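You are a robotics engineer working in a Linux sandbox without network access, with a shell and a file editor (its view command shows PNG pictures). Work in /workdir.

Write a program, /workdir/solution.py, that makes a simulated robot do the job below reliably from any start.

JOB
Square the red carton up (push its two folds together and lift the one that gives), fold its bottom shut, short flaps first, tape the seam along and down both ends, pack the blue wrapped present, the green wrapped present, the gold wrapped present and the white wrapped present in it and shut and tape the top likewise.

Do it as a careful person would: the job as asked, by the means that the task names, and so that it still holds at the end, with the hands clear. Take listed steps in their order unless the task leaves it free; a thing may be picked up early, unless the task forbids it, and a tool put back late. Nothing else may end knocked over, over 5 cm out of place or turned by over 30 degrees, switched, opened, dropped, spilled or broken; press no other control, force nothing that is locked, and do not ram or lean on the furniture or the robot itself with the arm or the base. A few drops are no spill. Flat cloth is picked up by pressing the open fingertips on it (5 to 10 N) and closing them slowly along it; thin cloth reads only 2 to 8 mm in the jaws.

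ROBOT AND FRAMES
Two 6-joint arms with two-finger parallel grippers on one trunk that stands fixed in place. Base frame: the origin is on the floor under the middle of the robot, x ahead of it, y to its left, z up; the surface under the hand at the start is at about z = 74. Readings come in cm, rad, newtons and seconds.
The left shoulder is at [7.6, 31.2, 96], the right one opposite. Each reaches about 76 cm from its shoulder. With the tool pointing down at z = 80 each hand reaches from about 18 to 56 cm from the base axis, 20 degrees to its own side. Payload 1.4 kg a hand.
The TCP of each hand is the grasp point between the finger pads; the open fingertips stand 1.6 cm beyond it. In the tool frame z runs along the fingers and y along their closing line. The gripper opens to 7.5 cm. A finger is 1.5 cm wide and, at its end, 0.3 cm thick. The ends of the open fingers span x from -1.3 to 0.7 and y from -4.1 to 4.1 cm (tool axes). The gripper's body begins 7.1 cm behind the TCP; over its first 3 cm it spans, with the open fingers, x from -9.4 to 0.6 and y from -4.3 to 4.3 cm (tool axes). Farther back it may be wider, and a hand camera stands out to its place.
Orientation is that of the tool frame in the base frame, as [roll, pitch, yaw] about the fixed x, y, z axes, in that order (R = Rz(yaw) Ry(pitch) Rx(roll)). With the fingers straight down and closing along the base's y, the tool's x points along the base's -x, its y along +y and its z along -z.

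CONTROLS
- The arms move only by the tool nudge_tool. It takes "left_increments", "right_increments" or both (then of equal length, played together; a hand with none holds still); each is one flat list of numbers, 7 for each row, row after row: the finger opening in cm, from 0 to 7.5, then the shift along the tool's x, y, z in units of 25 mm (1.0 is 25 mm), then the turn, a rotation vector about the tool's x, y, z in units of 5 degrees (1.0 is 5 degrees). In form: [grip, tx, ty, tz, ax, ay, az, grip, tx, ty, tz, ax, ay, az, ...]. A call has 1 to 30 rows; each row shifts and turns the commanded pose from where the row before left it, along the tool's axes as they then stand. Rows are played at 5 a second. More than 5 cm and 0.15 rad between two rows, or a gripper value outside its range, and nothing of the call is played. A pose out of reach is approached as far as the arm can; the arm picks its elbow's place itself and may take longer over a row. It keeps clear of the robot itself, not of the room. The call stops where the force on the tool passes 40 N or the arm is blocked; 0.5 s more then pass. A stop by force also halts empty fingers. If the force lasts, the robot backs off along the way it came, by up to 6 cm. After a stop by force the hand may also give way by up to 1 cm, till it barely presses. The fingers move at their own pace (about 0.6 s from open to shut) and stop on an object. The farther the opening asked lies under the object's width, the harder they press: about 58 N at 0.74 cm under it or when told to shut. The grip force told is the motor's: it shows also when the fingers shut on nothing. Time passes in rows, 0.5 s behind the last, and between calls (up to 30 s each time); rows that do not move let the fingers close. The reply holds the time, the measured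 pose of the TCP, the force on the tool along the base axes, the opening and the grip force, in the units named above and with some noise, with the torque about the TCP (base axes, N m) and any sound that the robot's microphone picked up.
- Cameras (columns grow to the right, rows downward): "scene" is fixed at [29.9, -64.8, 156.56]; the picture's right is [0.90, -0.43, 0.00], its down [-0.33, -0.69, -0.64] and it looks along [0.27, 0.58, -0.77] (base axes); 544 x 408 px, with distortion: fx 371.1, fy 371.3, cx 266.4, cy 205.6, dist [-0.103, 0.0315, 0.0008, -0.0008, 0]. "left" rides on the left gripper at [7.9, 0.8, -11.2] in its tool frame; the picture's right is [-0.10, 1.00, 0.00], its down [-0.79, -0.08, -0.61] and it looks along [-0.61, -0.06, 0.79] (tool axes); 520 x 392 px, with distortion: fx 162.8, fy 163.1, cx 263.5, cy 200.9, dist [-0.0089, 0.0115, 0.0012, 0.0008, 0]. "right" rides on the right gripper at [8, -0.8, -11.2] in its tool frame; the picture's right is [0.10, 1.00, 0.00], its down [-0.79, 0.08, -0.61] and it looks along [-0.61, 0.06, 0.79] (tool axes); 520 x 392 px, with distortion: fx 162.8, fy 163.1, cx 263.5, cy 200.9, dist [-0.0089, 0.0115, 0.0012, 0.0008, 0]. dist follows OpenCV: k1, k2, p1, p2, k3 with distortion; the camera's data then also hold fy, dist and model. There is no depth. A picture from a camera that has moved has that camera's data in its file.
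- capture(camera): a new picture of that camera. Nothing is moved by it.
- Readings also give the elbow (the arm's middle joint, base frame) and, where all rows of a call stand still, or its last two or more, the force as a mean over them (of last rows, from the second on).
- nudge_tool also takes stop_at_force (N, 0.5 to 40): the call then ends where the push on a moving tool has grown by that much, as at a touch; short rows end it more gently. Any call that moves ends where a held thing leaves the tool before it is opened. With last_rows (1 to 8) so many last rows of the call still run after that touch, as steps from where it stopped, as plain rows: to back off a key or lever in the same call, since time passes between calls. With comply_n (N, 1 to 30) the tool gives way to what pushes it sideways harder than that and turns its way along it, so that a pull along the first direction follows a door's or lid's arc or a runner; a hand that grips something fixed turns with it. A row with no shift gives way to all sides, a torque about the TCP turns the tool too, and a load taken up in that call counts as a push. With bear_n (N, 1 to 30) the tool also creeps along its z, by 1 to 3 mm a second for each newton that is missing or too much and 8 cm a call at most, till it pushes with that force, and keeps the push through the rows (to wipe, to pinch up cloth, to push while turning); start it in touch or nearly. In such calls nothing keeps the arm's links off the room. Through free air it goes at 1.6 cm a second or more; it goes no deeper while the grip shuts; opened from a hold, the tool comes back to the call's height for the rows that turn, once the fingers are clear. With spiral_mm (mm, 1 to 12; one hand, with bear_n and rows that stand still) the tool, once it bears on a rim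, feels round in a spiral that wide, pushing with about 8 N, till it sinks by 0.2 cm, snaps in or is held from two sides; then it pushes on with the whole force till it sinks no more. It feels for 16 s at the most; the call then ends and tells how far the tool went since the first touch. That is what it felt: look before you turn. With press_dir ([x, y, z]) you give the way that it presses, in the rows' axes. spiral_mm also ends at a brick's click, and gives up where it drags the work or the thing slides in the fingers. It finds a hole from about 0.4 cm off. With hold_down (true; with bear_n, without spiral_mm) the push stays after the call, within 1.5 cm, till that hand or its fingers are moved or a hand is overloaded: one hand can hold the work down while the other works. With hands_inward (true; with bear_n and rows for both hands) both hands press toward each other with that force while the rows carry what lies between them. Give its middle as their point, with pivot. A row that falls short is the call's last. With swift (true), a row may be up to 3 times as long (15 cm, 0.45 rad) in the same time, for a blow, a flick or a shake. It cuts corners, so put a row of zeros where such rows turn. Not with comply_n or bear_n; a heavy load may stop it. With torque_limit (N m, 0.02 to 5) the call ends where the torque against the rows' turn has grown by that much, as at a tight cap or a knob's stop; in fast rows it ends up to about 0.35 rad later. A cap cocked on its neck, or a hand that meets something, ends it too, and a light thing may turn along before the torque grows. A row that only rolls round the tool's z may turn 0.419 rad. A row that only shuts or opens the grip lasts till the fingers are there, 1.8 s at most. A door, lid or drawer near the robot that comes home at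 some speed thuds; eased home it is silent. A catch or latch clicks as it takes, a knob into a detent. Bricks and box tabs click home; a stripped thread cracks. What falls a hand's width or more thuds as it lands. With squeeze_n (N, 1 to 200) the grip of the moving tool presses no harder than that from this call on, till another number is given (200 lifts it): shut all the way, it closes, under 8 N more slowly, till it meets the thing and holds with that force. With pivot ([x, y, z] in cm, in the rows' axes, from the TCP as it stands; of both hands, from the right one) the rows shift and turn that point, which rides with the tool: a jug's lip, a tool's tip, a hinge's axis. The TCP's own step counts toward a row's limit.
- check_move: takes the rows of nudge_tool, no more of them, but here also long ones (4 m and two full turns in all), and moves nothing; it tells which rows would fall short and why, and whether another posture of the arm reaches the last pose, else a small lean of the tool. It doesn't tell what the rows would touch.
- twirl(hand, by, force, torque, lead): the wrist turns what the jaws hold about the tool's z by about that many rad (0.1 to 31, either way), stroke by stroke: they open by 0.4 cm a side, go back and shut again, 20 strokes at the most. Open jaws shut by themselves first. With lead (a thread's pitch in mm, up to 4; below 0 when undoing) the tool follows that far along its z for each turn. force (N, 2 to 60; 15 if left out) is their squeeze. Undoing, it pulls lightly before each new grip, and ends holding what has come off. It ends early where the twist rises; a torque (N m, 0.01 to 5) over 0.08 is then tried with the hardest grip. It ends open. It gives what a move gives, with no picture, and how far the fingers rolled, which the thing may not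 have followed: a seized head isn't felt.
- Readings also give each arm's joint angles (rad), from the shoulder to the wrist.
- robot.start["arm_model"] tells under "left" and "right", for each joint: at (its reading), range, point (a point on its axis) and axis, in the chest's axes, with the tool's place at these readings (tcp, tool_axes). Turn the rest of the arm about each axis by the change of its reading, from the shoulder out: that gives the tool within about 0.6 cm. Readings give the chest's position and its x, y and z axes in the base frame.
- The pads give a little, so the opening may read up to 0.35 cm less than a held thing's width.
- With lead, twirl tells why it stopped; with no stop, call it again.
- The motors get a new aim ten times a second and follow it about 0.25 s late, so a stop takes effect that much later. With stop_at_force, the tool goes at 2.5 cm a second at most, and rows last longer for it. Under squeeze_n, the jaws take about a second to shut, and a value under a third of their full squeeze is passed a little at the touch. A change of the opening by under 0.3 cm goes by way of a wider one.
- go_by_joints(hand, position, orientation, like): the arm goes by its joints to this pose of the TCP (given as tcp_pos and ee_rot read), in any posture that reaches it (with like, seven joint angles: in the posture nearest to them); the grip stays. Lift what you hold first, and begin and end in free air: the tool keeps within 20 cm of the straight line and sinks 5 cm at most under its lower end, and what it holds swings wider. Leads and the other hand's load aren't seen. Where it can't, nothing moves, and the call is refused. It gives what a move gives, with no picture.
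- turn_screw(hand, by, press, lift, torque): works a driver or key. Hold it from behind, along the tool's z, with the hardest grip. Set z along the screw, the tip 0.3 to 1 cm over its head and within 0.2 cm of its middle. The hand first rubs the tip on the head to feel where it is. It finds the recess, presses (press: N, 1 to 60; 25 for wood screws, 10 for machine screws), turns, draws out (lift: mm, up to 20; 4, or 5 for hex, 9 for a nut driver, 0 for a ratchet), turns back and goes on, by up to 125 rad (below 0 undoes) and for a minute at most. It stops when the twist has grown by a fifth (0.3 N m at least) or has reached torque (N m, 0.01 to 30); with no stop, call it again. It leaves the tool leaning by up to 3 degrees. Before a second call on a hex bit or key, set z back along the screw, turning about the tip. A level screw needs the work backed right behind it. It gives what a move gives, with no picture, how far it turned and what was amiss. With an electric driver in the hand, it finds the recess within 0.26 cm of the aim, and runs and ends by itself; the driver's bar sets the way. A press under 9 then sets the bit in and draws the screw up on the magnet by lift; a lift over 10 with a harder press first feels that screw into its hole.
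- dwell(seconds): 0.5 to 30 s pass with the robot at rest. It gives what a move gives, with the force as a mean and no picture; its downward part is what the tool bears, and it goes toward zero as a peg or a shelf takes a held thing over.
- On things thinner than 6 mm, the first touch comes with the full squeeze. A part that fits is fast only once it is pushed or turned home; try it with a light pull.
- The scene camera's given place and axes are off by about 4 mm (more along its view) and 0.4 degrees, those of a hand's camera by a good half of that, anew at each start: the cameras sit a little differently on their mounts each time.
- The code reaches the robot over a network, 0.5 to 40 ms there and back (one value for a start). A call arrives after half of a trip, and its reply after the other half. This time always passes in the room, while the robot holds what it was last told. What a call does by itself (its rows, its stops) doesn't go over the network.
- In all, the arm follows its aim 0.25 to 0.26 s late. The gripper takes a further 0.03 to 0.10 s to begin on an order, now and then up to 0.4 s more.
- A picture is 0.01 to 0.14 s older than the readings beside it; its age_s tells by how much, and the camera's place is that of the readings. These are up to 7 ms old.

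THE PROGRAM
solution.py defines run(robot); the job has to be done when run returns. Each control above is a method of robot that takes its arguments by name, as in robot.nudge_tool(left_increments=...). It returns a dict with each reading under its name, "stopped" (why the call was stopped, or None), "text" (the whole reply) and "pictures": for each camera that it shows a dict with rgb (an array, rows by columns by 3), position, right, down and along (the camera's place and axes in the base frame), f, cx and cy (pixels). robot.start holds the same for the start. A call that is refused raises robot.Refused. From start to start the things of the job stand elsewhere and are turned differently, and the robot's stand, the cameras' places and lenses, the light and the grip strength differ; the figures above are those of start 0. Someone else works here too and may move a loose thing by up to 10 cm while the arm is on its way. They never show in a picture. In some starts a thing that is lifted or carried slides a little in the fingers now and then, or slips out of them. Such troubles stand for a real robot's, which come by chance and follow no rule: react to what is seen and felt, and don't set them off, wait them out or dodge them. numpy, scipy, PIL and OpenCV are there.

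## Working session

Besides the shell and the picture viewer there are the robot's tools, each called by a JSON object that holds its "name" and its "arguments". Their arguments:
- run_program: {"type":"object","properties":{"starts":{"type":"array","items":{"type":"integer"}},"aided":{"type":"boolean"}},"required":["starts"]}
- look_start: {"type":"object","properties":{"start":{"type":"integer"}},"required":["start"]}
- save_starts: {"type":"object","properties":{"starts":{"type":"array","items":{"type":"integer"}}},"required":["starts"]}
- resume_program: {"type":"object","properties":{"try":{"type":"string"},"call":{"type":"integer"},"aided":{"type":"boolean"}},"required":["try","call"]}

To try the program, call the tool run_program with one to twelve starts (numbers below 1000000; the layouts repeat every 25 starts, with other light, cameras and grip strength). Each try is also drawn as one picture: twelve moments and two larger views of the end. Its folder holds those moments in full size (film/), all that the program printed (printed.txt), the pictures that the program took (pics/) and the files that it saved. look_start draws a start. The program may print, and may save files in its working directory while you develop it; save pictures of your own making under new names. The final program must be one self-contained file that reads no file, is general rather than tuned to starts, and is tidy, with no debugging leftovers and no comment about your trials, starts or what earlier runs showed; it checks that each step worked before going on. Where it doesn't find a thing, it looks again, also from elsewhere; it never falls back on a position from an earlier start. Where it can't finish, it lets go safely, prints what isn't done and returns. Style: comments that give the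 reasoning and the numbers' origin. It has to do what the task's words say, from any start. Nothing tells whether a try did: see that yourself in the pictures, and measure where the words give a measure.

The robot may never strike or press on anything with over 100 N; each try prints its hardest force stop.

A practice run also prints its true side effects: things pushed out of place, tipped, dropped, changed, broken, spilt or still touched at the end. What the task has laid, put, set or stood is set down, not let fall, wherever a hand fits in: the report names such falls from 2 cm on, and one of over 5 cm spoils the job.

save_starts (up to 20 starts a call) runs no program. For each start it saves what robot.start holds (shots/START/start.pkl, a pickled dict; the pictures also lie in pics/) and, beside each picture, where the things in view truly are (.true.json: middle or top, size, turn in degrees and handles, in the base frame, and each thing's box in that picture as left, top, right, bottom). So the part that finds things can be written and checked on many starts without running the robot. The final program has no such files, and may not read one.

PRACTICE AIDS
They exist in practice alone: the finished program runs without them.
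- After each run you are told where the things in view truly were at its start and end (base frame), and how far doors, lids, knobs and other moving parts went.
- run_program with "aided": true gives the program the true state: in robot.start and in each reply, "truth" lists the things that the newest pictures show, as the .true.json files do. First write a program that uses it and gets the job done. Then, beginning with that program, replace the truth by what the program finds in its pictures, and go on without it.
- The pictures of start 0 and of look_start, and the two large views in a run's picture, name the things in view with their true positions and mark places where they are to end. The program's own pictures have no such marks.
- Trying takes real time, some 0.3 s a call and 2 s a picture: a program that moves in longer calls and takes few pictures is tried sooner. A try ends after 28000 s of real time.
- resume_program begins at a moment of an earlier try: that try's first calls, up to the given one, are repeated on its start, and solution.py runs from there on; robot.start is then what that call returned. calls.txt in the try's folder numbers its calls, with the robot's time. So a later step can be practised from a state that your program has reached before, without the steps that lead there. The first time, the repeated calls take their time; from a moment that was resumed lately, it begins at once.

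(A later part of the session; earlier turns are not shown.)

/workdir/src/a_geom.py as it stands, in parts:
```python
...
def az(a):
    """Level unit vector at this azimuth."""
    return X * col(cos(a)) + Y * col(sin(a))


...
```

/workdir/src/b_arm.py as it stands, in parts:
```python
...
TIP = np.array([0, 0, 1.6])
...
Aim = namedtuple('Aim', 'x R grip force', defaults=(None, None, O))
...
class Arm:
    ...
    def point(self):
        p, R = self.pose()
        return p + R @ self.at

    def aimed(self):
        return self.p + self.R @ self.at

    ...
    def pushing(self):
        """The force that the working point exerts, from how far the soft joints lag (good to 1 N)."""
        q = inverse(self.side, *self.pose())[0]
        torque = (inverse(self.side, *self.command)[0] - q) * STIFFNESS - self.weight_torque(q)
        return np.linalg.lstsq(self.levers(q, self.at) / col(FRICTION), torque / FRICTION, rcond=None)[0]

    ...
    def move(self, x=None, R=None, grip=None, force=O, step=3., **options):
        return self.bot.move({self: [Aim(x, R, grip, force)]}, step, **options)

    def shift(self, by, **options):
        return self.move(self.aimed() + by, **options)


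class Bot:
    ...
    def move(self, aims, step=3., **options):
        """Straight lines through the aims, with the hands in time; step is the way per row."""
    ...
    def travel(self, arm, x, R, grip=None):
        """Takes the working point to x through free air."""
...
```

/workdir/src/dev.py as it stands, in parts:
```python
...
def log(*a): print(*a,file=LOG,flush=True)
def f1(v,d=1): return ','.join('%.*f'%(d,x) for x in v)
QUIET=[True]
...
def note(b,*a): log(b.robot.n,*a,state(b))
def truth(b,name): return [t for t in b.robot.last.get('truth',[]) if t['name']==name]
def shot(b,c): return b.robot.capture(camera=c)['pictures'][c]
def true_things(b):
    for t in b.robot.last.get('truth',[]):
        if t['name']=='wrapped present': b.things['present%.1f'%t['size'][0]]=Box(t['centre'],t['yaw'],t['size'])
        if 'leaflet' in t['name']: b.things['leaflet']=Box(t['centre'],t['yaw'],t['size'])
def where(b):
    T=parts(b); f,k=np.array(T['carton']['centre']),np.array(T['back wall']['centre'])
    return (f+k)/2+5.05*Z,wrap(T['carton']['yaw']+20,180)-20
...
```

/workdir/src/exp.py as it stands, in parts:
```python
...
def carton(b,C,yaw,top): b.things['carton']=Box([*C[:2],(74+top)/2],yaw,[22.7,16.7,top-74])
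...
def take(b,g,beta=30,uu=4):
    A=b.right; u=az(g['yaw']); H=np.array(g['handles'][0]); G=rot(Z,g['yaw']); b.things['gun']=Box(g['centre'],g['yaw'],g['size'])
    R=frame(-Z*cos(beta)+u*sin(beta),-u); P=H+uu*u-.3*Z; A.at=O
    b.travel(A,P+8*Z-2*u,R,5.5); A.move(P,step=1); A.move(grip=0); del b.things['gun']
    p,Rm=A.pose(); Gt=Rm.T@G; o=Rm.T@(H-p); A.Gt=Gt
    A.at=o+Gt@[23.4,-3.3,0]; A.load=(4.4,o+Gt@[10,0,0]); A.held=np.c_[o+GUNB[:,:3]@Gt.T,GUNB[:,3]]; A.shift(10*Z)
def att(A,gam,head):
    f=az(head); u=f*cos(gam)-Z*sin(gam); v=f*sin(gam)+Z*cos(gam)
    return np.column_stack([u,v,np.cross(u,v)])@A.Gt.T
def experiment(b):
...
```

```bash
cd /workdir; cat src/b_arm.py
```

```text
# ---------------------------------------------------------------- the arms
# Link lengths and joint ranges are those of the robot's arm model.
BASE_X, BASE_Y, BASE_Z, SHOULDER, UPPER, FORE, CRANK, WRIST = 6, 30, 96, 2, 26.4, 24.5, 6, 7.4
TCP = np.array([4.4, 0, 16.63])          # from the wrist's centre, in tool axes
RANGE = np.array([[-2.58, 3.02], [-1.54, 2.06], [.03, 3.05], [-1.536, 1.536], [.035, 3.107], [-2.06, 2.06]])
STIFFNESS = np.array([80, 80, 80, 10, 10, 10]) * 100.0   # N cm/rad, from the give under load
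FRICTION = np.array([60, 60, 60, 7, 7, 7.0])             # N cm
TIP = np.array([0, 0, 1.6])
CAMERA = np.array([8, 0, -11.2])
OPEN = 7.5

# Where the tool's working point shall be, the tool's axes, the opening, and the force to exert there.
Aim = namedtuple('Aim', 'x R grip force', defaults=(None, None, O))


def inverse(side, p, R):
    """Joint angles for a TCP pose, and how far (rad) they are from their limits."""
    x, z = R[..., 0], R[..., 2]
    w = p - R @ TCP - [BASE_X, side * BASE_Y, BASE_Z]
    psi = azimuth(w)
    out, left = az(psi), az(psi + 90)
    yaw = np.arcsin(np.clip((z * left).sum(-1), -1, 1))
    dip = np.arctan2(-z[..., 2], (z * out).sum(-1))
    under = -col(np.sin(dip)) * out - col(np.cos(dip)) * Z
    roll = np.arctan2((np.cross(under, x) * z).sum(-1), (under * x).sum(-1))
    a, h = (w * out).sum(-1) - SHOULDER - WRIST * np.cos(dip), w[..., 2] + WRIST * np.sin(dip)
    span, fore = np.hypot(a, h), np.hypot(FORE, CRANK)
    bend = np.arccos(np.clip((span ** 2 - UPPER ** 2 - fore ** 2) / (2 * UPPER * fore), -1, 1))
    lean = np.arctan2(a, h) - np.arctan2(fore * np.sin(bend), UPPER + fore * np.cos(bend))
    elbow = bend + np.arctan2(CRANK, FORE)
    q = np.stack([-side * np.radians(psi), lean, elbow, dip - lean - elbow + np.pi / 2,
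                  np.pi / 2 + side * yaw, -side * roll], -1)
    margin = np.minimum(q - RANGE[:, 0], RANGE[:, 1] - q).min(-1)
    return q, np.minimum(margin, (UPPER + fore - span) / 10)


def forward(side, q):
    """TCP, tool axes, and a point on each joint's axis with that axis."""
    q = np.degrees(np.moveaxis(q, -1, 0))
    out, left = az(-side * q[0]), az(90 - side * q[0])

    def leaning(a):
        return out * col(sin(a)) + Z * col(cos(a))

    base = 0 * out + [BASE_X, side * BASE_Y, BASE_Z]
    shoulder = base + SHOULDER * out
    elbow = shoulder + UPPER * leaning(q[1])
    pitch = elbow + FORE * leaning(q[1] + q[2]) + CRANK * leaning(q[1] + q[2] - 90)
    ahead, over = leaning(q[1:4].sum(0)), leaning(q[1:4].sum(0) - 90)
    wrist = pitch + WRIST * ahead
    z = ahead * col(sin(q[4])) - side * left * col(cos(q[4]))
    R = frame(z, -over * col(cos(q[5])) + side * np.cross(z, over) * col(sin(q[5])))
    return (wrist + R @ TCP, R, np.stack([base, shoulder, elbow, pitch, wrist, wrist], -2),
            np.stack([0 * z - side * Z, left, left, left, side * over, -side * z], -2))


def hand_balls(gap):
    """The gripper as balls (x, y, z, radius) in tool axes."""
    h = gap / 2
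    finger = [(.1, h + .15, 1.1, .55), (-.3, h + .4, -.6, 1), (-.6, h + 1, -3.6, 1.3), (-3.2, h + 1, -3.6, 1.3),
              (-6.5, h + 1.1, -6, 1.4), (-1, 2.7, -8.4, 1.8), (-7.8, 2.7, -8.4, 1.8)]
    body = [(-4.4, 0, -10, 3.6), (-4.4, 0, -13.5, 3.6), (-4.4, 0, -17, 4), (3.5, 0, -12, 1.2), (8.6, 0, -11.8, 2)]
    return np.array([(x, s * y, z, r) for x, y, z, r in finger for s in (1, -1)] + body)


class Arm:
    def __init__(self, bot, name, side):
        self.bot, self.name, self.side = bot, name, side
        self.at = TIP                     # the working point, in tool axes
        self.load = (0, O)                # weight carried and its place, in tool axes
        self.held = np.zeros((0, 4))      # what is carried, as balls in tool axes
        self.grip = min(OPEN, self.gap())
        self.rest()

    def gap(self):
        return self.bot.state[self.name + '_finger_gap']

    def pose(self):
        state = self.bot.state
        return (np.array(state[self.name + '_tcp_pos'], float),
                Rotation.from_euler('xyz', state[self.name + '_ee_rot']).as_matrix())

    def rest(self):
        """At the start and after a stop the command is the measured pose."""
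        self.command = self.p, self.R = self.pose()
        self.force = O

    def point(self):
        p, R = self.pose()
        return p + R @ self.at

    def aimed(self):
        return self.p + self.R @ self.at

    def joints(self):
        return inverse(self.side, self.p, self.R)[0]

    def levers(self, q, at):
        p, R, points, axes = forward(self.side, q)
        return np.cross(axes, p + R @ at - points)

    def weight_torque(self, q):
        return self.levers(q, self.load[1]) @ Z * self.load[0]

    def pushing(self):
        """The force that the working point exerts, from how far the soft joints lag (good to 1 N)."""
        q = inverse(self.side, *self.pose())[0]
        torque = (inverse(self.side, *self.command)[0] - q) * STIFFNESS - self.weight_torque(q)
        return np.linalg.lstsq(self.levers(q, self.at) / col(FRICTION), torque / FRICTION, rcond=None)[0]

    def balls(self, q, gap):
        """Centres and radii of balls that cover the arm, the hand and what it holds."""
        p, R, points, axes = forward(self.side, q)
        hand = np.vstack([hand_balls(gap), self.held])
        shoulder, elbow, pitch, wrist = (points[..., i, :] for i in (1, 2, 3, 4))
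        over = self.side * axes[..., 4, :]
        crank = 4.5 * unit(np.cross(pitch - elbow, axes[..., 2, :]))
        links = [(wrist + 5.8 * over, 4), (pitch, 4.6), (elbow, 5.5), (mix(shoulder, elbow, .6), 4.5)]
        links += [(mix(elbow + crank, pitch, t), 4) for t in (.1, .33, .55, .78)]
        centres = np.concatenate([p[..., None, :] + hand[:, :3] @ np.swapaxes(R, -1, -2),
                                  np.stack([c for c, _ in links], -2)], -2)
        return centres, np.r_[hand[:, 3], [r for _, r in links]]

    def row(self, p, R, grip, force):
        """One row. The joints are springs, so the command leads the aim by what force and load bend them."""
        q, margin = inverse(self.side, p, R)
        if margin < -.06:
            raise Trouble('the %s hand cannot reach %s' % (self.name, p.round()))
        lead = (self.levers(q, self.at) @ force + self.weight_torque(q)) / STIFFNESS
        p1, R1 = forward(self.side, np.clip(q + lead, RANGE[:, 0] + .01, RANGE[:, 1] - .01))[:2]
        p0, R0 = self.command
        shift, turn = R0.T @ (p1 - p0), rotvec(R0.T @ R1)
        allowed = 1 / max(1, norm(shift) / 4.9, norm(turn) / 8.5)
        shift, turn = shift * allowed, turn * allowed
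        self.command = p0 + R0 @ shift, R0 @ rot(turn, 1)
        self.p, self.R, self.grip, self.force = p, R, grip, force
        return [float(v) for v in (grip, *shift / 2.5, *turn / 5)]

    def move(self, x=None, R=None, grip=None, force=O, step=3., **options):
        return self.bot.move({self: [Aim(x, R, grip, force)]}, step, **options)

    def shift(self, by, **options):
        return self.move(self.aimed() + by, **options)


class Bot:
    """Both arms, and the things that they have to keep clear of."""

    def __init__(self, robot):
        self.robot, self.state = robot, robot.start
        self.left, self.right = Arm(self, 'left', 1), Arm(self, 'right', -1)
        self.table = 74.
        self.things = {}
        self.random = np.random.default_rng(0)

    def other(self, arm):
        return self.right if arm is self.left else self.left

    def play(self, steps, **options):
        """Plays (TCP, axes, opening, force) steps. Tells whether they ran to their end."""
        for k in range(0, len(next(iter(steps.values()))), 30):
            rows = {arm.name + '_increments': [v for step in own[k:k + 30] for v in arm.row(*step)]
                    for arm, own in steps.items()}
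            self.state = self.robot.nudge_tool(**rows, **options)
            if self.state['stopped'] or 'out of reach' in self.state['text']:
                self.left.rest()
                self.right.rest()
                return False
        return True

    def move(self, aims, step=3., **options):
        """Straight lines through the aims, with the hands in time; step is the way per row."""
        steps = {arm: [(arm.p, arm.R, arm.grip, arm.force)] for arm in aims}
        for leg in zip(*aims.values()):
            ends, count = [], 1
            for arm, goal in zip(aims, leg):
                p0, R0, grip0, force0 = steps[arm][-1]
                x0 = p0 + R0 @ arm.at
                x, R, grip, force = (old if new is None else new
                                     for old, new in zip((x0, R0, grip0, force0), Aim(*goal)))
                turn = rotvec(R0.T @ R)
                count = max(count, norm(x - x0) / step, norm(x - R @ arm.at - p0) / step,
                            norm(turn) / min(7, 3.5 * step), norm(force - force0) / (2.5 * step))
                ends.append((arm, x0, x, R0, turn, grip, force0, force))
            for t in np.linspace(0, 1, int(np.ceil(count)) + 1)[1:]:
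                for arm, x0, x, R0, turn, grip, force0, force in ends:
                    R = R0 @ rot(turn, t)
                    steps[arm].append((mix(x0, x, t) - R @ arm.at, R, grip, mix(force0, force, t)))
        return self.play({arm: own[1:] for arm, own in steps.items()}, **options)

    def clearance(self, arm, q, gap, ignore=()):
        """The least distance of the arm from the table, the things and the other arm."""
        centres, radii = arm.balls(q, gap)
        free = centres[..., 2] - self.table
        for name, box in self.things.items():
            if name not in ignore:
                free = np.minimum(free, box.distance(centres))
        if 'arm' not in ignore:
            other = self.other(arm)
            for centre, radius in zip(*other.balls(other.joints(), other.grip)):
                free = np.minimum(free, norm(centres - centre) - radius)
        return (free - radii).min(-1)

    def route(self, arm, goal, gap):
        """Joint angles of a free way: the straight one, else the shortest by way of one or two other postures."""
        start = arm.joints()
        ends = self.clearance(arm, np.array([start, goal]), gap)
        t = np.linspace(0, 1, 17)[:, None]

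        def slack(a, b):
            # 3 cm cover the lag of the moving arm; close to its ends the way may be as tight as they are.
            q = a[..., None, :] + (b - a)[..., None, :] * t
            wanted = np.minimum(ends[0] - .3 + 6 * norm(q - start), ends[1] - .3 + 6 * norm(q - goal))
            return (self.clearance(arm, q, gap) - np.minimum(3, wanted)).min(-1)

        if slack(start, goal) >= 0:
            return [start, goal]
        for spread in (.25, .45, .7):
            via = mix(start, goal, self.random.random((400, 1))) + self.random.normal(0, spread, (400, 6))
            via = via[((via > RANGE[:, 0] + [0, 0, .5, .1, .1, .1]) & (via < RANGE[:, 1] - [0, 0, .5, .1, .1, .1])).all(1)]
            via = via[self.clearance(arm, via, gap) > 3]
            first, last = via[slack(start, via) >= 0], via[slack(via, goal) >= 0]
            pairs = [(a, b) for a in first for b in last]
            pairs.sort(key=lambda ab: norm(ab[0] - start) + 1.2 * norm(ab[1] - ab[0]) + norm(goal - ab[1]))
            for a, b in pairs[:60]:
                if slack(a, b) >= 0:
                    return [start, a, b, goal]
        raise Trouble('no free way for the %s hand' % arm.name)

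    def travel(self, arm, x, R, grip=None):
        """Takes the working point to x through free air."""
        grip = arm.grip if grip is None else grip
        goal, margin = inverse(arm.side, x - R @ arm.at, R)
        if margin < 0:
            raise Trouble('the %s hand cannot reach %s' % (arm.name, np.round(x)))
        for _ in range(2):
            way = self.route(arm, goal, max(grip, arm.gap()))
            steps = []
            for a, b in zip(way, way[1:]):
                p, R = forward(arm.side, mix(a, b, col(np.linspace(0, 1, 11))))[:2]
                count = 10 * max(norm(np.diff(p, axis=0)).max() / 3.8, abs(b - a)[3:].sum() / 1.6,
                                 norm(rotvec(R[1:] @ np.swapaxes(R[:-1], 1, 2))).max() / 7.3)
                steps += [(*forward(arm.side, mix(a, b, t))[:2], grip, O)
                          for t in np.linspace(0, 1, int(count) + 2)[1:]]
            if self.play({arm: steps}):
                return
        raise Trouble('the %s hand was stopped on its way' % arm.name)

    def choose(self, arm, options, poses, gap, ignore=(), cost=0, room=2.):
        """The option whose poses keep best away from the joints' limits and from obstacles.

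        poses(option) lists working points and axes; it is also called with all options at once.
        """
        score = np.full(len(options), .3)
        for x, R, *_ in poses(options.T):
            q, margin = inverse(arm.side, x - R @ arm.at, R)
            score = np.minimum(score, margin)
            alive = score > -.05
            if alive.any():
                score[alive] = np.minimum(score[alive], .3 * self.clearance(arm, q[alive], gap, ignore) / room)
        best = np.argmax(score - cost)
        return options[best], score[best]
```

```bash
cd /workdir; cat src/dev.py; cat src/exp.py; cat tools/mk.sh tools/last.sh
```

```text
# ---- development only
import pickle, os
np.set_printoptions(precision=2, suppress=True, linewidth=170)
LOG=open('log.txt','w') if __name__!='offline' else None
def log(*a): print(*a,file=LOG,flush=True)
def f1(v,d=1): return ','.join('%.*f'%(d,x) for x in v)
QUIET=[True]
class Tap:
    def __init__(s,r): s.r=r; s.start=r.start; s.Refused=r.Refused; s.n=0; s.rec=[]; s.bot=None; s.last=r.start; s.saved={}
    def __getattr__(s,k):
        def call(**kw):
            r=getattr(s.r,k)(**kw); s.n+=1; s.last={**s.last,**r}; b=s.bot
            s.rec.append({**{k:v for k,v in s.last.items() if k!='pictures'},'what':k,'n':s.n,'arms':{a.name:{k:v for k,v in a.__dict__.items() if k!='bot'} for a in (b.left,b.right)},'things':{n:(t.centre,t.yaw,t.size) for n,t in b.things.items()}})
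            extra=[l[:130] for l in r['text'].split('\n') if l and not l.startswith(('time_s','left_','right_','chest','taken','stops so')) and 'allow a turn' not in l]
            if extra: log('   !!',s.n,extra)
            if k=='nudge_tool' and not QUIET[0]:
                b.state=r
                log(s.n,' | '.join('%s %s e %s F %s g%.1f'%(a.name[0],f1(a.point()),f1(a.point()-a.aimed()),f1(a.pushing(),0),a.gap()) for a in (b.left,b.right) if a.name+'_increments' in kw),state(b) if QUIET[0] is not None else '')
            return r
        return call
    def dump(s): pickle.dump(s.rec,open('rec.pkl','wb'))
def parts(b): return {t['name'][4:].replace('carton ',''):t for t in b.robot.last.get('truth',[]) if 'red carton' in t['name']}
def state(b):
    T=parts(b); c=T.get('carton')
    return 'B %s %s'%('%s/%.0f/%.0f'%(f1(c['centre']),c['yaw'],c['tilt']) if c else None,' '.join('%s%.0f'%(''.join(w[0] for w in k.split()[:2]),t['now']) for k,t in sorted(T.items()) if 'now' in t and abs(t['now'])>2.5 and k not in('back wall','right wall')))
def note(b,*a): log(b.robot.n,*a,state(b))
def truth(b,name): return [t for t in b.robot.last.get('truth',[]) if t['name']==name]
def shot(b,c): return b.robot.capture(camera=c)['pictures'][c]
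def true_things(b):
    for t in b.robot.last.get('truth',[]):
        if t['name']=='wrapped present': b.things['present%.1f'%t['size'][0]]=Box(t['centre'],t['yaw'],t['size'])
        if 'leaflet' in t['name']: b.things['leaflet']=Box(t['centre'],t['yaw'],t['size'])
def where(b):
    T=parts(b); f,k=np.array(T['carton']['centre']),np.array(T['back wall']['centre'])
    return (f+k)/2+5.05*Z,wrap(T['carton']['yaw']+20,180)-20
def begin(robot,cls=Bot,run=None,n=0):
    tap=Tap(robot); b=cls(tap); tap.bot=b; tap.n=n
    if os.getcwd()=='/tmp/dry': robot.bot=b
    if run:
        import glob; x=[x for x in pickle.load(open(glob.glob('/workdir/runs/%s*/rec.pkl'%run)[0],'rb')) if x['n']==n][0]
        for a in (b.left,b.right):
            d=x['arms'][a.name]
            if 'cmd' in d: a.command=d['cmd']; a.p,a.R,a.grip=d['p'],d['R'],d['grip']
            else: a.__dict__.update(d)
        for k,v in x.get('things',{}).items(): b.things[k]=Box(*v)
    return b
def run(robot):
    b=begin(robot,Bot,*RESUME)
    try: experiment(b)
    except Trouble as e:
        log('TROUBLE',e); shot(b,'scene')
        if os.getcwd()=='/tmp/dry': raise
    finally: b.robot.dump()
RESUME=('030',133)
def pick(b,arm,G,poses,gap,ignore=(),cost=0,room=2.):
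    g,s=b.choose(arm,G,poses,gap,ignore,cost,room); log('pick',arm.name,'%.2f'%s,g); return poses(g)
def carton(b,C,yaw,top): b.things['carton']=Box([*C[:2],(74+top)/2],yaw,[22.7,16.7,top-74])
def swivel(b,a,C0,y0,C1,y1):
    def poses(g):
        out=[]
        for t in [-1]+list(np.linspace(0,1,10))+[2]:
            y=mix(y0,y1,t); n=az(y); z=-Z*col(cos(g[1]))+az(y+90)*col(sin(g[1]))
            out.append((mix(C0,C1,t)-8.17*n+col(g[0])*az(y+90)+Z*(5.9+4*abs(t-np.clip(t,0,1))),frame(z,np.cross(n*col(g[2]),z))))
        return out
    G=grid((-6,-3,0,3,6),range(-50,51,10),(1,-1)); a.at=TIP
    P=pick(b,a,G,poses,5,('carton',),abs(G[:,0])*.005)
    b.travel(a,*P[0],5); a.move(*P[1],step=1); a.move(grip=0); note(b)
    b.move({a:P[2:-1]},1.5); a.move(grip=4); a.move(*P[-1],step=1.5); note(b)
class Flap:
    def __init__(s,hinge,out,M): s.hinge,s.out,s.M=hinge,out,M
    def axes(s,th): return Z*cos(th)-s.out*sin(th),s.out*cos(th)+Z*sin(th)
    def at(s,th,r,off=.5): d,n=s.axes(th); return s.hinge+r*d+off*n
    def polar(s,x,off=.5):
        u,h=(s.hinge-x)@s.out,(x-s.hinge)[2]; r=np.hypot(u,h); return np.degrees(np.arctan2(u,h)+off/r),r
def fold(b,arm,flap,ths,r,R,down=1.,others=None):
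    th0=flap.polar(arm.point())[0]
    for th in ths:
        for again in range(3):
            aims=[]
            for t in np.linspace(th0,th,3)[1:]:
                d,n=flap.axes(t); aims.append(Aim(flap.at(t,r(t)),R(t),None,(-n*flap.M/r(t)-d*down*cos(min(t,90)))*np.clip(t/15+.3,0,1)))
            b.move({arm:aims,**{a:[f(th)]*2 for a,f in (others or {}).items()}},.6)
            got,rr=flap.polar(arm.point()); M=-arm.pushing()@flap.axes(got)[1]*rr; log('      th %.0f got %.0f r %.1f M %.0f'%(th,got,rr,M))
            if th>=15: flap.M=np.clip(M+(th-got)*.3,15,60)
            th0=th
            if rr<r(th)-2.5: raise Trouble('slid')
            if got>th-8: break
        else: raise Trouble('flap')
def shut(b,C,yaw):
    A,B=b.right,b.left; s,l=az(yaw),az(yaw+90); A.at=B.at=TIP
    A.shift(9*Z); A.move(C-.8*l+5*Z+.1*s,aim(yaw+82,54),7.5); QUIET[0]=False
    x=C-.8*l+.1*s; A.move(x+3*Z); x=x-(A.point()-x)@s*s; A.move(x-.8*Z,force=-3*Z,step=.7)
    left=Flap(C+8.17*l-3.2*s,l,36); RB=lambda th:aim(yaw-45,mix(20,40,th/80)); r=lambda t:mix(6.8,5.6,(t-45)/45)
    b.travel(B,left.at(-20,6.8),RB(0),0)
    fold(b,B,left,(0,15,30,45),r,RB,2.5,{A:lambda th:Aim(None,force=-3*Z+l*np.interp(th,[0,15,45],[0,3,2]))}); shot(b,'scene')
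    A.shift(-9*A.R[:,2]+3*Z,step=1.5)
    fold(b,B,left,(65,88),r,RB); B.move(force=-12*Z)
    right=Flap(C-8.17*l+1*s,-l,36); RA=lambda th:aim(yaw+70,mix(20,32,th/80))
    A.move(right.at(-20,6.8)+5*Z,RA(0),0); A.shift(-5*Z)
    fold(b,A,right,(0,15,35,60,88),r,RA,2.5,{B:lambda th:Aim(None,force=-12*Z-l*np.interp(th,[0,15,45,80],[0,3,2,0]))})
    b.move({a:[Aim(None,force=-10*Z)] for a in (A,B)}); shot(b,'scene')
    x=B.aimed(); R0=B.R; R1=R0@rot(Z,15); R1=R1 if R1[2,1]<0 else R0@rot(Z,-15)
    B.move(x,R1,force=-8*Z,step=1)
    b.play({B:[(x-R1@(TIP+g/2*Y),R1,g,-8*Z) for g in np.linspace(.75,7.5,10)]}); B.at=TIP+3.75*Y
    B.move(x,R0,force=-8*Z,step=1); B.at=TIP; B.move(force=-18*Z,step=1)
    A.shift(-8*l+6*Z); shot(b,'left'); shot(b,'right'); shot(b,'scene')
GUNB=np.array([(-4,0,0,2),(0,0,0,2),(4,0,0,2),(12.4,2.45,0,5.7),(19,-1.5,0,2),(23.4,-3.3,0,1.25)])
def take(b,g,beta=30,uu=4):
    A=b.right; u=az(g['yaw']); H=np.array(g['handles'][0]); G=rot(Z,g['yaw']); b.things['gun']=Box(g['centre'],g['yaw'],g['size'])
    R=frame(-Z*cos(beta)+u*sin(beta),-u); P=H+uu*u-.3*Z; A.at=O
    b.travel(A,P+8*Z-2*u,R,5.5); A.move(P,step=1); A.move(grip=0); del b.things['gun']
    p,Rm=A.pose(); Gt=Rm.T@G; o=Rm.T@(H-p); A.Gt=Gt
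    A.at=o+Gt@[23.4,-3.3,0]; A.load=(4.4,o+Gt@[10,0,0]); A.held=np.c_[o+GUNB[:,:3]@Gt.T,GUNB[:,3]]; A.shift(10*Z)
def att(A,gam,head):
    f=az(head); u=f*cos(gam)-Z*sin(gam); v=f*sin(gam)+Z*cos(gam)
    return np.column_stack([u,v,np.cross(u,v)])@A.Gt.T
def experiment(b):
    true_things(b); C,yaw=where(b); carton(b,C,yaw,93)
    A,B=b.right,b.left; s,l=az(yaw),az(yaw+90); A.at=B.at=TIP
    B.move(force=-12*Z,step=1); A.shift(-8*l+6*Z); note(b,f1(B.point()),f1(B.pushing())); shot(b,'scene'); true_things(b)
    take(b,truth(b,'blue tape gun')[0]); C,yaw=where(b); s,l=az(yaw),az(yaw+90)
    b.travel(A,C+15.5*s+4*Z,att(A,68,yaw)); QUIET[0]=False; A.move(C+15*s-4*Z,att(A,72,yaw),step=1.5); shot(b,'scene')
    def go(x,z,gam,fs,fz):
        b.move({A:[Aim(C+x*s+z*Z,att(A,gam,yaw),None,fs*s+fz*Z)],B:[Aim(None,force=-12*Z-.6*fs*s)]},.5); log('      ',[(t['name'],t['centre'],t['yaw'],t['tilt']) for t in b.robot.last['truth'] if 'tape' in t['name']])
    go(12.6,-4,72,-1,0); go(12.6,-4,72,-5,0); shot(b,'scene'); go(12.6,0,66,-5,0); go(12.2,1.2,60,-4,-3); go(11,1.6,55,-1,-6); shot(b,'scene'); go(7,1.6,52,-1,-6); shot(b,'scene'); shot(b,'right'); shot(b,'left')
cd /workdir; cat src/[a-z]_*.py src/dev.py src/exp.py > solution.py; tools/dry.py $1; grep -E 'pick' /tmp/dry/log.txt
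#!/bin/bash
# last.sh ncols scale npics
cd /workdir; R=$(ls -d runs/*|tail -1); cut -c1-220 $R/log.txt | grep -v ' shot '
[ -n "$3" ] && FLIP=1 tools/sheet.py view/a.jpg $1 $2 $(ls $R/pics/*.png | tail -$3)
```

```bash
cd /workdir; cat tools/dry.py tools/sheet.py tools/cam.py tools/off.py; cat old/sq.py old/turn.py; cat runs/030_start21/log.txt | cut -c1-200 | tail -30
```

```text
#!/usr/bin/env python3
"""dry.py : plays solution.py on ideal arms, with the world frozen"""
import sys,os,pickle,numpy as np,runpy,glob,time
sys.path.insert(0,'/workdir/tools'); from off import Rotation as Rot
os.makedirs('/tmp/dry',exist_ok=True); os.chdir('/tmp/dry')
M=runpy.run_path('/workdir/solution.py'); run,n=M['RESUME']
if run:
    rec=pickle.load(open(glob.glob('/workdir/runs/%s*/rec.pkl'%run)[0],'rb')); x=[x for x in rec if x['n']==n][0]
    tr={}
    for y in rec:
        if y['n']<=n: tr.update({t['name']+str(t.get('size')):t for t in y.get('truth',[])})
else:
    import json; k=sys.argv[1]; x=pickle.load(open('/workdir/shots/%s/start.pkl'%k,'rb')); tr={}
    for f in glob.glob('/workdir/shots/%s/pics/*.true.json'%k): tr.update({t['name']+str(t.get('size')):t for t in json.load(open(f))['things']})
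class Fake:
    Refused=RuntimeError
    def __init__(s):
        s.start={k:v for k,v in x.items() if k not in('arms','what','n')}; s.start['truth']=list(tr.values()); s.r=dict(s.start,text='',stopped=None); s.t=0
        s.cmd={h:(x['arms'][h].get('cmd') or x['arms'][h]['command']) if run else (np.array(x[h+'_tcp_pos']),Rot.from_euler('xyz',x[h+'_ee_rot']).as_matrix()) for h in ('left','right')}
    def capture(s,camera): return dict(s.r,pictures={camera:{}})
    def dwell(s,seconds): return s.r
    def nudge_tool(s,**k):
        s.r=dict(s.r)
        for h in s.cmd:
            if h+'_increments' not in k: continue
            p,R=s.cmd[h]
            for row in np.reshape(k[h+'_increments'],(-1,7)): p=p+R@row[1:4]*2.5; R=R@Rot.from_rotvec(row[4:]*np.radians(5)).as_matrix()
            s.cmd[h]=(p,R); p,R=getattr(s.bot,h).p,getattr(s.bot,h).R; s.r.update({h+'_tcp_pos':p,h+'_ee_rot':Rot.from_matrix(R).as_euler('xyz'),h+'_finger_gap':row[0]})
        s.t+=.5+.2*len(list(k.values())[0])/7
        return s.r
try: f=Fake(); t0=time.time(); M['run'](f); print('dry ok sim %.0f cpu %.1f'%(f.t,time.time()-t0))
except Exception as e:
    import traceback; print(''.join('  line %d %s\n'%(f.lineno,f.line[:140]) for f in traceback.extract_tb(e.__traceback__) if f.filename.endswith('solution.py') and f.name not in('play','row','move','shift','run')),repr(e)); sys.exit(1)
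#!/usr/bin/env python3
"""sheet.py out cols scale files..."""
import sys,cv2,numpy as np,os
out,cols,sc=sys.argv[1],int(sys.argv[2]),float(sys.argv[3]); ims=[]
for f in sys.argv[4:]:
    crop=None
    if '@' in f: f,c=f.split('@'); crop=[int(x) for x in c.split(',')]
    im=cv2.imread(f)
    if 'right' in f or 'left' in f:
        if os.environ.get('FLIP'): im=im[::-1,::-1].copy()
    if crop: im=im[crop[1]:crop[3],crop[0]:crop[2]]
    im=cv2.resize(im,None,fx=sc,fy=sc,interpolation=cv2.INTER_CUBIC if sc>1 else cv2.INTER_AREA)
    cv2.putText(im,os.path.basename(f)[:-4],(3,14),0,0.5,(0,255,0),1); ims.append(im)
H=max(i.shape[0] for i in ims);W=max(i.shape[1] for i in ims)
ims=[cv2.copyMakeBorder(i,0,H-i.shape[0],0,W-i.shape[1],0) for i in ims]
while len(ims)%cols: ims.append(ims[0]*0)
cv2.imwrite(out,np.vstack([np.hstack(ims[i:i+cols]) for i in range(0,len(ims),cols)]),[1,92])
import numpy as np,cv2,json
def load(f):
    f=f[:-4] if f.endswith('.png') else f
    c=json.load(open(f+'.json')); c={k:(np.array(v) if isinstance(v,list) else v) for k,v in c.items()}
    c['rgb']=cv2.imread(f+'.png')[:,:,::-1]; return c
def proj(c,P):
    d=np.asarray(P,float)-c['position']; z=d@c['along']; z=np.where(z>1e-3,z,1e-3); x=d@c['right']/z; y=d@c['down']/z
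    k1,k2,p1,p2,k3=c['dist']; r=np.minimum(x*x+y*y,6); f=1+r*(k1+r*(k2+r*k3))
    return np.stack([c['cx']+c['f']*(x*f+2*p1*x*y+p2*(r+2*x*x)),c['cy']+c['fy']*(y*f+p1*(r+2*y*y)+2*p2*x*y)],-1)
def ray(c,uv):
    K=np.array([[c['f'],0,c['cx']],[0,c['fy'],c['cy']],[0,0,1]])
    n=cv2.undistortPoints(np.array(uv,float).reshape(-1,1,2),K,np.array(c['dist'],float)).reshape(-1,2)
    return n[:,:1]*c['right']+n[:,1:]*c['down']+c['along']
def onz(c,uv,z):
    d=ray(c,uv); return c['position']+d*((z-c['position'][2])/d[:,2:])
def ortho(c,z,x0,x1,y0,y1,s=20,grid=2):
    X,Y=np.meshgrid(x1-np.arange(int((x1-x0)*s))/s,y1-np.arange(int((y1-y0)*s))/s,indexing='ij')
    uv=proj(c,np.stack([X,Y,X*0+z],-1)).astype(np.float32)
    im=cv2.remap(np.ascontiguousarray(c['rgb'][:,:,::-1]),uv[...,0],uv[...,1],cv2.INTER_CUBIC)
    im=(255*(im/255.)**0.7).astype(np.uint8)
    if grid:
        for x in range(int(np.ceil(x0/grid)*grid),int(x1),grid):
            cv2.putText(im,str(x),(0,int((x1-x)*s)+4),0,0.4,(0,255,255),1)
            for y in range(int(np.ceil(y0/grid)*grid),int(y1),grid): cv2.circle(im,(int((y1-y)*s),int((x1-x)*s)),1,(0,255,255),-1)
        for y in range(int(np.ceil(y0/grid)*grid),int(y1),grid): cv2.putText(im,str(y),(int((y1-y)*s)-12,12),0,0.4,(0,255,255),1)
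    return im
import sys,glob; sys.path.insert(0,'/workdir/tools')
G={'__name__':'offline'}
for f in sorted(glob.glob('/workdir/src/[a-z]_*.py'))+['/workdir/src/dev.py']: exec(compile(open(f).read(),f,'exec'),G)
globals().update({k:v for k,v in G.items() if not k.startswith('__')})
def square(b,over):
    L,R=b.L,b.R; QUIET[0]=True
    tl,gl,tr,gr=40,0,40,.75
    b.shot('scene'); T=b.truth('red carton')
    c=np.array(T['centre'][:2]+[74]); e=az(T['yaw']); t=np.cross(Z,e)
    F1=c-11*e-2*t; F2=c+27*e-2*t
    RL=frame(e*np.tan(np.radians(tl))-Z+0.15*t,-t); RR=frame(-e*np.tan(np.radians(tr))-Z+0.15*t,-t)
    L.at=TIP+[0,np.sign(RL[2,1])*-(gl/2+.3),0]; R.at=TIP+[0,np.sign(RR[2,1])*-(gr/2+.3),0]
    A=F1-.6*cs(tl)[0]*e; B=F2+(.6+gr)*cs(tr)[0]*e
    b.play({L:L.swing(A-1.2*e+3*Z,RL,gl),R:R.swing(B+1.2*e+3*Z,RR,gr)})
    b.play({L:L.line(A-1.2*e,F=-2*Z,step=.6),R:R.line(B+1.2*e,F=-2*Z,step=.6)})
    A[2]=L.point()[2]; B[2]=R.point()[2]
    for P,up in [(1,0),(7,0),(7,2.5),(10,2.5),(13,2.5),(16,2.5),(19,2.5),(22,2.5)]:
        ok=b.play({L:L.line(A,F=P*e-(3 if P>1 else 1)*Z,step=.5 if P>1 else .15),R:R.line(B+up*Z,F=-P*e-(0 if up else 1)*Z,step=.5 if P>1 else .15)})
        if b.truth('red carton left wall')['now']>8: break
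    A=L.point(); A[2]=74; R.at=TIP; H=A+(22+.46)*e+.35*Z
    def arc(a,r=16): return H+r*(cs(a)[0]*e+cs(a)[1]*Z)
    off=R.point()-arc(11); log('P',P,'off',off@e,off[2])
    def st(a): log(b.n,a,'R e',f1(R.point()-R.aimed()),'F',f1([R.force()@e,R.force()[2]])); b.box()
    for a,P in [(20,9),(30,6),(45,4),(60,3),(70,3)]:
        b.play({L:L.line(A,F=P*e-2*Z,step=1),R:R.line(arc(a)+off*(1-a/140),F=-P*e,step=1)})
    st(70)
    zt=RR[:,2]; nest=1.0*zt
    b.play({L:L.line(A,F=3*e-2*Z),R:R.line(arc(75)+nest,grip=3,F=3*zt,step=.4)}); st(75)
    R.move(arc(88)+nest,F=-2*e-5*Z,step=1); st(88)
    L.move(A-5*e+2*Z,step=1.5); L.by(-7*e+12*Z)
    for a in list(range(100,over,12))+[over]:
        R.move(arc(a)+nest,F=-1*e-4*Z,step=1); st(a)
    for a in list(range(over-15,90,-15))+[90]:
        R.move(arc(a)+nest-.5*zt,step=1); st(a)
    b.shot('scene')
    for a in (80,70):
        R.move(arc(a)+nest-2*zt,step=1); st(a)
    R.by(-6*zt); st('off'); b.dwell(10); b.box(); b.shot('scene')
def clamp_pose(side,C,Rb,hw,rho,al,sg):
    """Rb: frame with y = clamp axis (to the left); rho,al arrays"""
    inw=-side*Rb[:,1]; c,s=np.cos(np.radians(rho))[...,None],np.sin(np.radians(rho))[...,None]; rad=Rb[:,0]*c-Rb[:,2]*s; ca,sa=np.cos(np.radians(al))[...,None],np.sin(np.radians(al))[...,None]
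    z=inw*ca+rad*sa; x=np.asarray(sg)[...,None]*(-rad*ca+inw*sa); R=np.stack([x,np.cross(z,x),z],-1); return C-inw*hw-z*1.6,R
def turn(b,C0,y0,C1,y1,hw,dr,top,gap=6,P=8,lowl=5):
    L,R=b.L,b.R; ts=np.linspace(0,1,13); C0=np.array(C0,float); C1=np.array(C1,float)
    def fr(t):
        u=np.clip((t-.15)/.7,0,1); C=C0+(C1-C0)*u; C[2]=np.interp(t,[0,.15,.5,.85,1],[C0[2],C0[2]+3,top,C1[2]+3,C1[2]])
        return C,rv(Z*np.radians(y0+(y1-y0)*u))@rv(Y*np.radians(dr*u)),u
    G=np.array(list(itertools.product(range(-45,150,8),range(5,50,8),range(5,50,8),(1,-1))),float); G=G[(G[:,3]>0)|(G[:,1:3].max(1)<36)]; par={}
    for a,side in((L,1),(R,-1)):
        w=np.full(len(G),9.)
        for t in ts:
            C,Rb,u=fr(t); p,Rt=clamp_pose(side,C,Rb,hw,G[:,0],G[:,1]*(1-u)+G[:,2]*u,G[:,3]); q,m=aik(side,p,Rt)
            low=(np.einsum('nij,kj->nki',Rt,handpts(gap)[2:])+p[:,None])[...,2].min(1)-74
            w=np.minimum(w,np.minimum(m.min(1),(low-(lowl if side>0 else 1.5))/8+.1))
        par[a]=(side,G[w.argmax()]); log('clamp',a.h,'%.2f'%w.max(),G[w.argmax()]); a.at=TIP
    def at(a,t,out=0,F=0):
        side,g=par[a]; C,Rb,u=fr(t); p,Rt=clamp_pose(side,C,Rb,hw+out,g[0],g[1]*(1-u)+g[2]*u,g[3]); return p+Rt@TIP,Rt,-side*Rb[:,1]*F
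    def seg(lst,step):
        paths={}
        for a in(L,R):
            path=None
            for k in lst: x,Rt,F=at(a,*k); path=a.line(x,Rt,gap,F=F,after=path,n=step)
            paths[a]=path
        return b.play(paths)
    b.play({a:a.swing(at(a,0,4)[0]+8*Z,at(a,0)[1],gap) for a in(L,R)})
    seg([(0,3)],5); seg([(0,.5,0)],5); seg([(0,.3,2)],6); seg([(0,.3,P)],4); b.box()
    seg([(t,.3,P) for t in ts[1:7]],3); b.shot('scene'); b.box(); seg([(t,.3,P) for t in ts[7:-1]],3); b.box(); seg([(1,.3,P)],8); b.box()
    seg([(1,.3,0)],4); seg([(1,3)],4); b.box()
112 l 39.2,-13.5,96.4 e -0.2,0.1,-0.3 F 1,-0,-5 g0.2 B 48.7,-11.1,87.1/172/90 fb41 lb97 rb97
114 r 45.9,-23.7,102.0 e -0.2,0.1,-0.0 F -0,0,0 g7.5 B 48.7,-11.1,87.1/172/90 fb41 lb89 rb84
115 l 39.2,-14.9,94.9 e 0.0,-0.0,-0.3 F 0,-0,-5 g0.2 B 48.8,-11.2,87.1/173/90 fb62 lb89 rb87
116 r 46.7,-29.9,102.9 e -0.1,0.2,-0.4 F -1,-1,1 g0.0 B 48.8,-11.2,87.1/173/90 fb62 lb89 rb87
117 r 46.7,-29.9,98.3 e -0.1,0.1,-0.1 F -0,-0,1 g0.0 B 48.8,-11.2,87.1/173/90 fb62 lb89 rb87
118 l 39.2,-15.0,94.9 e 0.0,-0.1,-0.3 F 0,-0,-5 g0.2 | r 46.8,-27.4,98.7 e -0.3,0.4,-0.3 F -0,-0,0 g0.0 B 48.8,-11.2,87.1/173/90 fb62 lb89 rb87
      th 0 got 3 r 6.5 M -1
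119 l 38.9,-15.3,94.8 e -0.3,-0.4,-0.3 F -0,-4,-5 g0.2 | r 47.0,-25.7,98.5 e -0.3,0.3,-0.4 F 0,3,-2 g0.0 B 48.8,-11.2,87.1/172/90 bb12 fb63 lb89 rb87
      th 15 got 18 r 6.5 M 25
120 l 39.0,-15.1,94.8 e -0.2,-0.2,-0.4 F -0,-4,-5 g0.2 | r 47.5,-24.2,98.0 e -0.2,-0.4,0.0 F 2,4,-4 g0.0 B 48.8,-11.0,87.1/173/90 bb24 fb63 lb89 rb87
      th 35 got 32 r 6.7 M 37
121 l 39.1,-14.9,94.7 e -0.1,0.0,-0.4 F -0,-2,-5 g0.2 | r 47.8,-21.6,96.2 e -0.0,0.4,0.4 F 0,2,-6 g0.0 B 48.8,-10.7,87.1/173/90 bb51 fb64 ft3 lb89 rb88
      th 60 got 59 r 7.0 M 43
122 l 39.1,-14.9,94.7 e -0.1,0.1,-0.4 F 1,-1,-4 g0.2 | r 47.5,-21.4,92.3 e -0.4,0.3,-0.6 F -0,-1,-6 g0.0 B 48.8,-10.8,87.1/173/90 bb90 fb63 lb90 rb90
      th 88 got 94 r 5.8 M 34
123 r 47.5,-21.6,92.2 e -0.5,0.1,-0.7 F -0,-0,-10 g0.0 B 48.8,-10.8,87.1/173/90 bb90 fb63 lb90 rb90
125 l 39.1,-14.6,95.3 e -0.1,0.3,0.2 F 1,-1,-0 g2.1 B 48.8,-11.0,87.1/173/90 bb90 fb52 lb90 rb90
126 l 34.3,-14.2,95.2 e 0.1,-0.2,-0.4 F -0,0,0 g2.0 B 48.8,-11.0,87.1/173/90 bb90 fb36 lb90 rb90
128 l 34.7,-11.9,107.1 e 0.1,-0.2,-0.7 F -0,-0,1 g7.5 B 48.8,-11.0,87.1/173/90 bb90 fb36 lb90 rb90
129 l 45.3,-11.5,101.8 e -0.0,0.2,0.3 F -0,-0,-1 g7.5 B 48.8,-11.0,87.1/173/90 bb90 fb36 lb90 rb90
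130 l 45.3,-12.3,98.6 e 0.1,-0.0,0.3 F 0,-0,-0 g7.5 B 48.8,-11.0,87.1/173/90 bb90 fb36 lb90 rb90
131 l 43.9,-15.1,95.9 e -1.0,-0.4,-1.1 F -0,-2,-3 g7.5 | r 47.2,-20.8,92.2 e -0.7,0.9,-0.7 F -1,0,-9 g0.0 B 48.8,-11.2,87.1/173/90 bb90 bt3 fb53 lb90 rb90
      th 45 got 56 r 6.0 M 21
132 l 44.0,-15.5,95.2 e -0.7,0.3,0.1 F 2,-2,-4 g7.5 | r 47.2,-21.0,92.2 e -0.7,0.7,-0.7 F -1,-1,-10 g0.0 B 48.8,-11.2,87.1/173/90 bb90 bt3 fb62 lb90 rb90
      th 65 got 64 r 5.9 M 27
133 l 44.2,-16.0,92.9 e -0.6,0.0,0.1 F 2,-1,-6 g7.5 | r 47.3,-21.3,92.1 e -0.7,0.4,-0.7 F -1,-2,-10 g0.0 B 48.8,-11.2,87.1/173/90 bb90 bt3 fb86 lb90 rb90
      th 88 got 87 r 5.5 M 34
   !! 134 ['stopped in row 6 (left hand): the arm was blocked (hand on something outside); the commanded pose is now the measured one']
134 l 42.3,-19.5,94.0 e 0.6,-1.1,1.2 F -2,2,-17 g7.5 B 48.8,-11.2,87.1/173/90 bb84 bt3 fb79 lb89 rb90
135 r 48.1,-28.9,103.5 e 1.2,0.7,4.6 F 1,0,-12 g0.0 B 48.8,-11.2,87.1/173/90 bb78 bt3 fb79 lb89 rb89
```

View /workdir/start0/pics/000_scene.png

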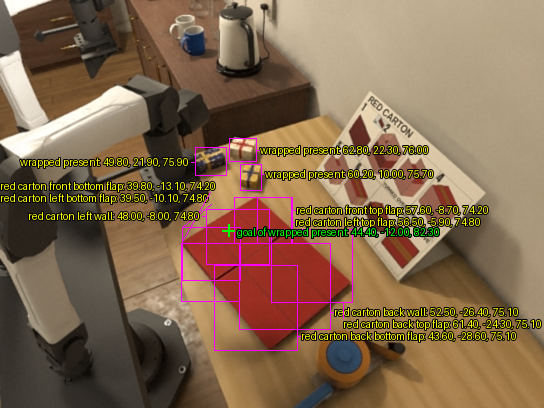

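```bash
cd /workdir; python3 - <<'E'
s=open('src/exp.py').read()
i=s.index('def experiment(b):')
s=s[:i]+'''def experiment(b):
    true_things(b); C,yaw=where(b); carton(b,C,yaw,93)
    A,B=b.right,b.left; s,l=az(yaw),az(yaw+90); A.at=B.at=TIP
    B.move(force=-11*Z,step=1)
    b.move({a:[Aim(a.aimed()-4.5*s,force=-11*Z-3*s)] for a in (A,B)},.5); b.move({a:[Aim(a.point()*[1,1,0]+a.aimed()*Z,force=-11*Z)] for a in (A,B)},.5); note(b,f1(B.point()))
    A.shift(-8*l+6*Z); note(b,f1(B.point()),f1(B.pushing())); shot(b,'scene'); true_things(b)
    C,yaw=where(b)
    if os.getcwd()=='/tmp/dry': C=C-4*s
    carton(b,C,yaw,93); s,l=az(yaw),az(yaw+90)
    take(b,truth(b,'blue tape gun')[0])
    b.travel(A,C+14.5*s+3*Z,att(A,62,yaw)); QUIET[0]=False; A.move(C+14*s-4*Z,att(A,70,yaw),step=1.5); shot(b,'scene')
    def go(x,z,gam,fs,fz):
        b.move({A:[Aim(C+x*s+z*Z,att(A,gam,yaw),None,fs*s+fz*Z)],B:[Aim(None,force=-11*Z-.6*fs*s)]},.5); log('      ',[(t['name'],t['centre'],t['yaw'],t['tilt']) for t in b.robot.last['truth'] if 'tape' in t['name']])
    go(12.6,-4,70,-1,0); go(12.6,-4,70,-5,0); shot(b,'scene'); go(12.6,0,66,-5,0); go(12.2,1.2,60,-4,-3); go(11,1.6,55,-1,-6); shot(b,'scene'); go(7,1.6,52,-1,-6); shot(b,'scene'); shot(b,'right'); shot(b,'left')
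'''
open('src/exp.py','w').write(s)
E
sh tools/mk.sh
```

```text
dry ok sim 30 cpu 0.8
```

{"name": "resume_program", "arguments": {"try": "030_start21", "call": 133, "aided": true}}

```text
start 21: the program ran to its end; ended at 284 s after 23 calls; force stops 0; side effects: gift carton right bottom is still touched; gift carton front bottom is still touched; gift gun is still touched; picture: runs/031_start21/film.png
truly, at the start (base frame, cm): red carton middle [41.6, -10.3, 74.2], turned -83.0 degrees; wrapped present middle [34.5, 11.7, 75.9], turned 43.0 degrees; red carton inside top [37.2, -10.9, 82.3], turned -83.0 degrees; wrapped present middle [40.6, 25.3, 76.0], turned 15.0 degrees; wrapped present middle [54.5, 6.0, 75.7], turned -2.0 degrees; wrapped present middle [54.7, 18.6, 76.0], turned 50.0 degrees; red carton left bottom flap middle [32.5, -8.4, 74.8], turned to 0.0 degrees (shut 90.0, open 0.0); red carton front bottom flap middle [32.5, -11.5, 74.2], turned to 0.0 degrees (shut 90.0, open 0.0); red carton left wall middle [41.2, -7.3, 74.8], turned to 2.0 degrees (shut 90.0, open 0.0); red carton back bottom flap middle [34.5, -27.3, 75.1], turned to 0.0 degrees (shut 90.0, open 0.0); red carton back wall middle [43.6, -26.2, 75.1], turned to 178.0 degrees (shut 90.0, open 0.0); red carton left top flap middle [49.9, -6.3, 74.8], turned to 0.0 degrees (shut 90.0, open 0.0); red carton front top flap middle [50.6, -9.2, 74.2], turned to 0.0 degrees (shut 90.0, open 0.0); red carton back top flap middle [52.6, -25.1, 75.1], turned to 0.0 degrees (shut 90.0, open 0.0)
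truly, at the end (base frame, cm): red carton middle [47.3, -12.0, 87.7], turned 167.0 degrees; wrapped present middle [34.8, 13.7, 75.9], turned 39.0 degrees; red carton inside top [45.2, -19.9, 92.2], turned 167.0 degrees; wrapped present middle [40.6, 25.3, 76.0], turned 15.0 degrees; wrapped present middle [55.2, 9.7, 75.7], turned -16.0 degrees; wrapped present middle [54.7, 18.6, 76.0], turned 50.0 degrees; red carton right bottom flap middle [38.0, -18.3, 92.0], turned to 90.0 degrees (shut 90.0, open 0.0); red carton right wall middle [34.4, -17.4, 87.1], turned to 88.4 degrees (shut 90.0, open 0.0); blue tape gun middle [51.9, -21.5, 106.6], turned -13.0 degrees; red carton front bottom flap middle [46.1, -15.9, 92.8], turned to 90.3 degrees (shut 90.0, open 0.0); red carton back bottom flap middle [43.5, -24.6, 95.2], turned to 53.2 degrees (shut 90.0, open 0.0); red carton back wall middle [43.1, -27.9, 87.7], turned to 91.6 degrees (shut 90.0, open 0.0); red carton right top flap middle [34.8, -17.5, 78.4], turned to -0.0 degrees (shut 90.0, open 0.0); red carton left bottom flap middle [51.9, -21.4, 92.8], turned to 90.0 degrees (shut 90.0, open 0.0); red carton front top flap middle [47.8, -12.1, 78.6], turned to -0.6 degrees (shut 90.0, open 0.0); red carton back top flap middle [43.7, -27.9, 78.6], turned to 1.9 degrees (shut 90.0, open 0.0)
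truly, parts that move: red carton left bottom flap turns from 90 (shut) to 0 (open) degrees: 0 at the start, 0 to 96.8 on the way, 90 at the end; red carton front bottom flap turns from 90 (shut) to 0 (open) degrees: 0 at the start, 0 to 90.3 on the way, 90.3 at the end; red carton left wall turns from 90 (shut) to 0 (open) degrees: 2 at the start, 2 to 2 on the way, 2 at the end; red carton back bottom flap turns from 90 (shut) to 0 (open) degrees: 0 at the start, -1.4 to 90.3 on the way, 53.2 at the end; red carton back wall turns from 90 (shut) to 0 (open) degrees: 178 at the start, 91.5 to 178 on the way, 91.6 at the end; red carton left top flap turns from 90 (shut) to 0 (open) degrees: 0 at the start, 0 to 1.1 on the way, 1 at the end; red carton front top flap turns from 90 (shut) to 0 (open) degrees: 0 at the start, -0.9 to 2.8 on the way, -0.6 at the end; red carton back top flap turns from 90 (shut) to 0 (open) degrees: 0 at the start, -0.6 to 3 on the way, 1.9 at the end
```

```bash
cd /workdir; tools/last.sh 3 1 7
```

```text
136 36.7,-17.0,92.1 B 48.8,-11.1,87.1/173/90 bb90 fb90 lb90 rb90
137 36.6,-16.9,92.1 -1.7,-0.0,-9.8 B 48.8,-11.2,87.1/173/90 bb53 bt3 fb90 lb90 rb90
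144 r 61.2,-20.8,88.2 e -0.3,0.2,0.1 F -0,0,-0 g2.2 B 48.8,-11.1,87.1/173/90 bb53 fb90 rb90
146 l 36.8,-16.8,92.1 e 0.6,0.8,-0.7 F -1,-0,-10 g7.5 | r 60.1,-20.7,88.0 e 0.0,0.2,-0.2 F -2,-0,0 g2.2 B 48.6,-11.1,87.3/173/90 bb54 fb90 rb90
       [('blue tape gun', [60.1, -21.0, 103.2], 0.0, 93)]
147 l 37.8,-16.3,92.3 e 1.6,1.2,-0.6 F -0,-1,-10 g7.5 | r 58.9,-20.1,88.4 e -1.2,0.8,0.3 F -4,1,-1 g2.2 B 48.1,-10.9,87.7/173/90 bb53 fb90 rb90
       [('blue tape gun', [59.6, -20.9, 103.7], 3.0, 94)]
   !! 149 ['heard: rip, rip']
149 l 37.9,-16.5,92.4 e 1.7,1.1,-0.4 F -0,-1,-10 g7.5 | r 58.2,-20.1,91.1 e -1.9,0.7,-1.1 F -4,-0,1 g2.2 B 47.6,-10.9,88.0/173/90 bb53 fb90 rb90
       [('blue tape gun', [58.4, -20.7, 106.3], 1.0, 93)]
150 l 37.8,-16.5,92.4 e 1.6,1.1,-0.4 F -1,-1,-10 g7.5 | r 58.2,-20.7,91.2 e -1.5,0.1,-2.1 F -4,-1,0 g2.2 B 47.5,-10.9,88.1/173/90 bb53 fb90 rb90
       [('blue tape gun', [56.7, -20.7, 106.5], -4.0, 92)]
151 l 37.1,-16.6,92.2 e 0.8,1.0,-0.7 F -2,-1,-10 g7.5 | r 58.5,-22.7,90.6 e -0.1,-2.1,-3.2 F -4,0,-1 g2.2 B 48.0,-11.8,87.6/168/90 bb53 fb90 rb90
       [('blue tape gun', [55.4, -21.4, 105.5], -12.0, 88)]
   !! 153 ['heard: rip']
153 l 36.9,-16.7,92.3 e 0.7,0.8,-0.6 F -1,-1,-10 g7.5 | r 56.7,-23.3,92.1 e 2.2,-3.2,-1.7 F -6,1,-1 g2.2 B 47.3,-12.0,87.7/167/90 bb53 fb90 rb90
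       [('blue tape gun', [51.9, -21.5, 106.6], -13.0, 87)]
```

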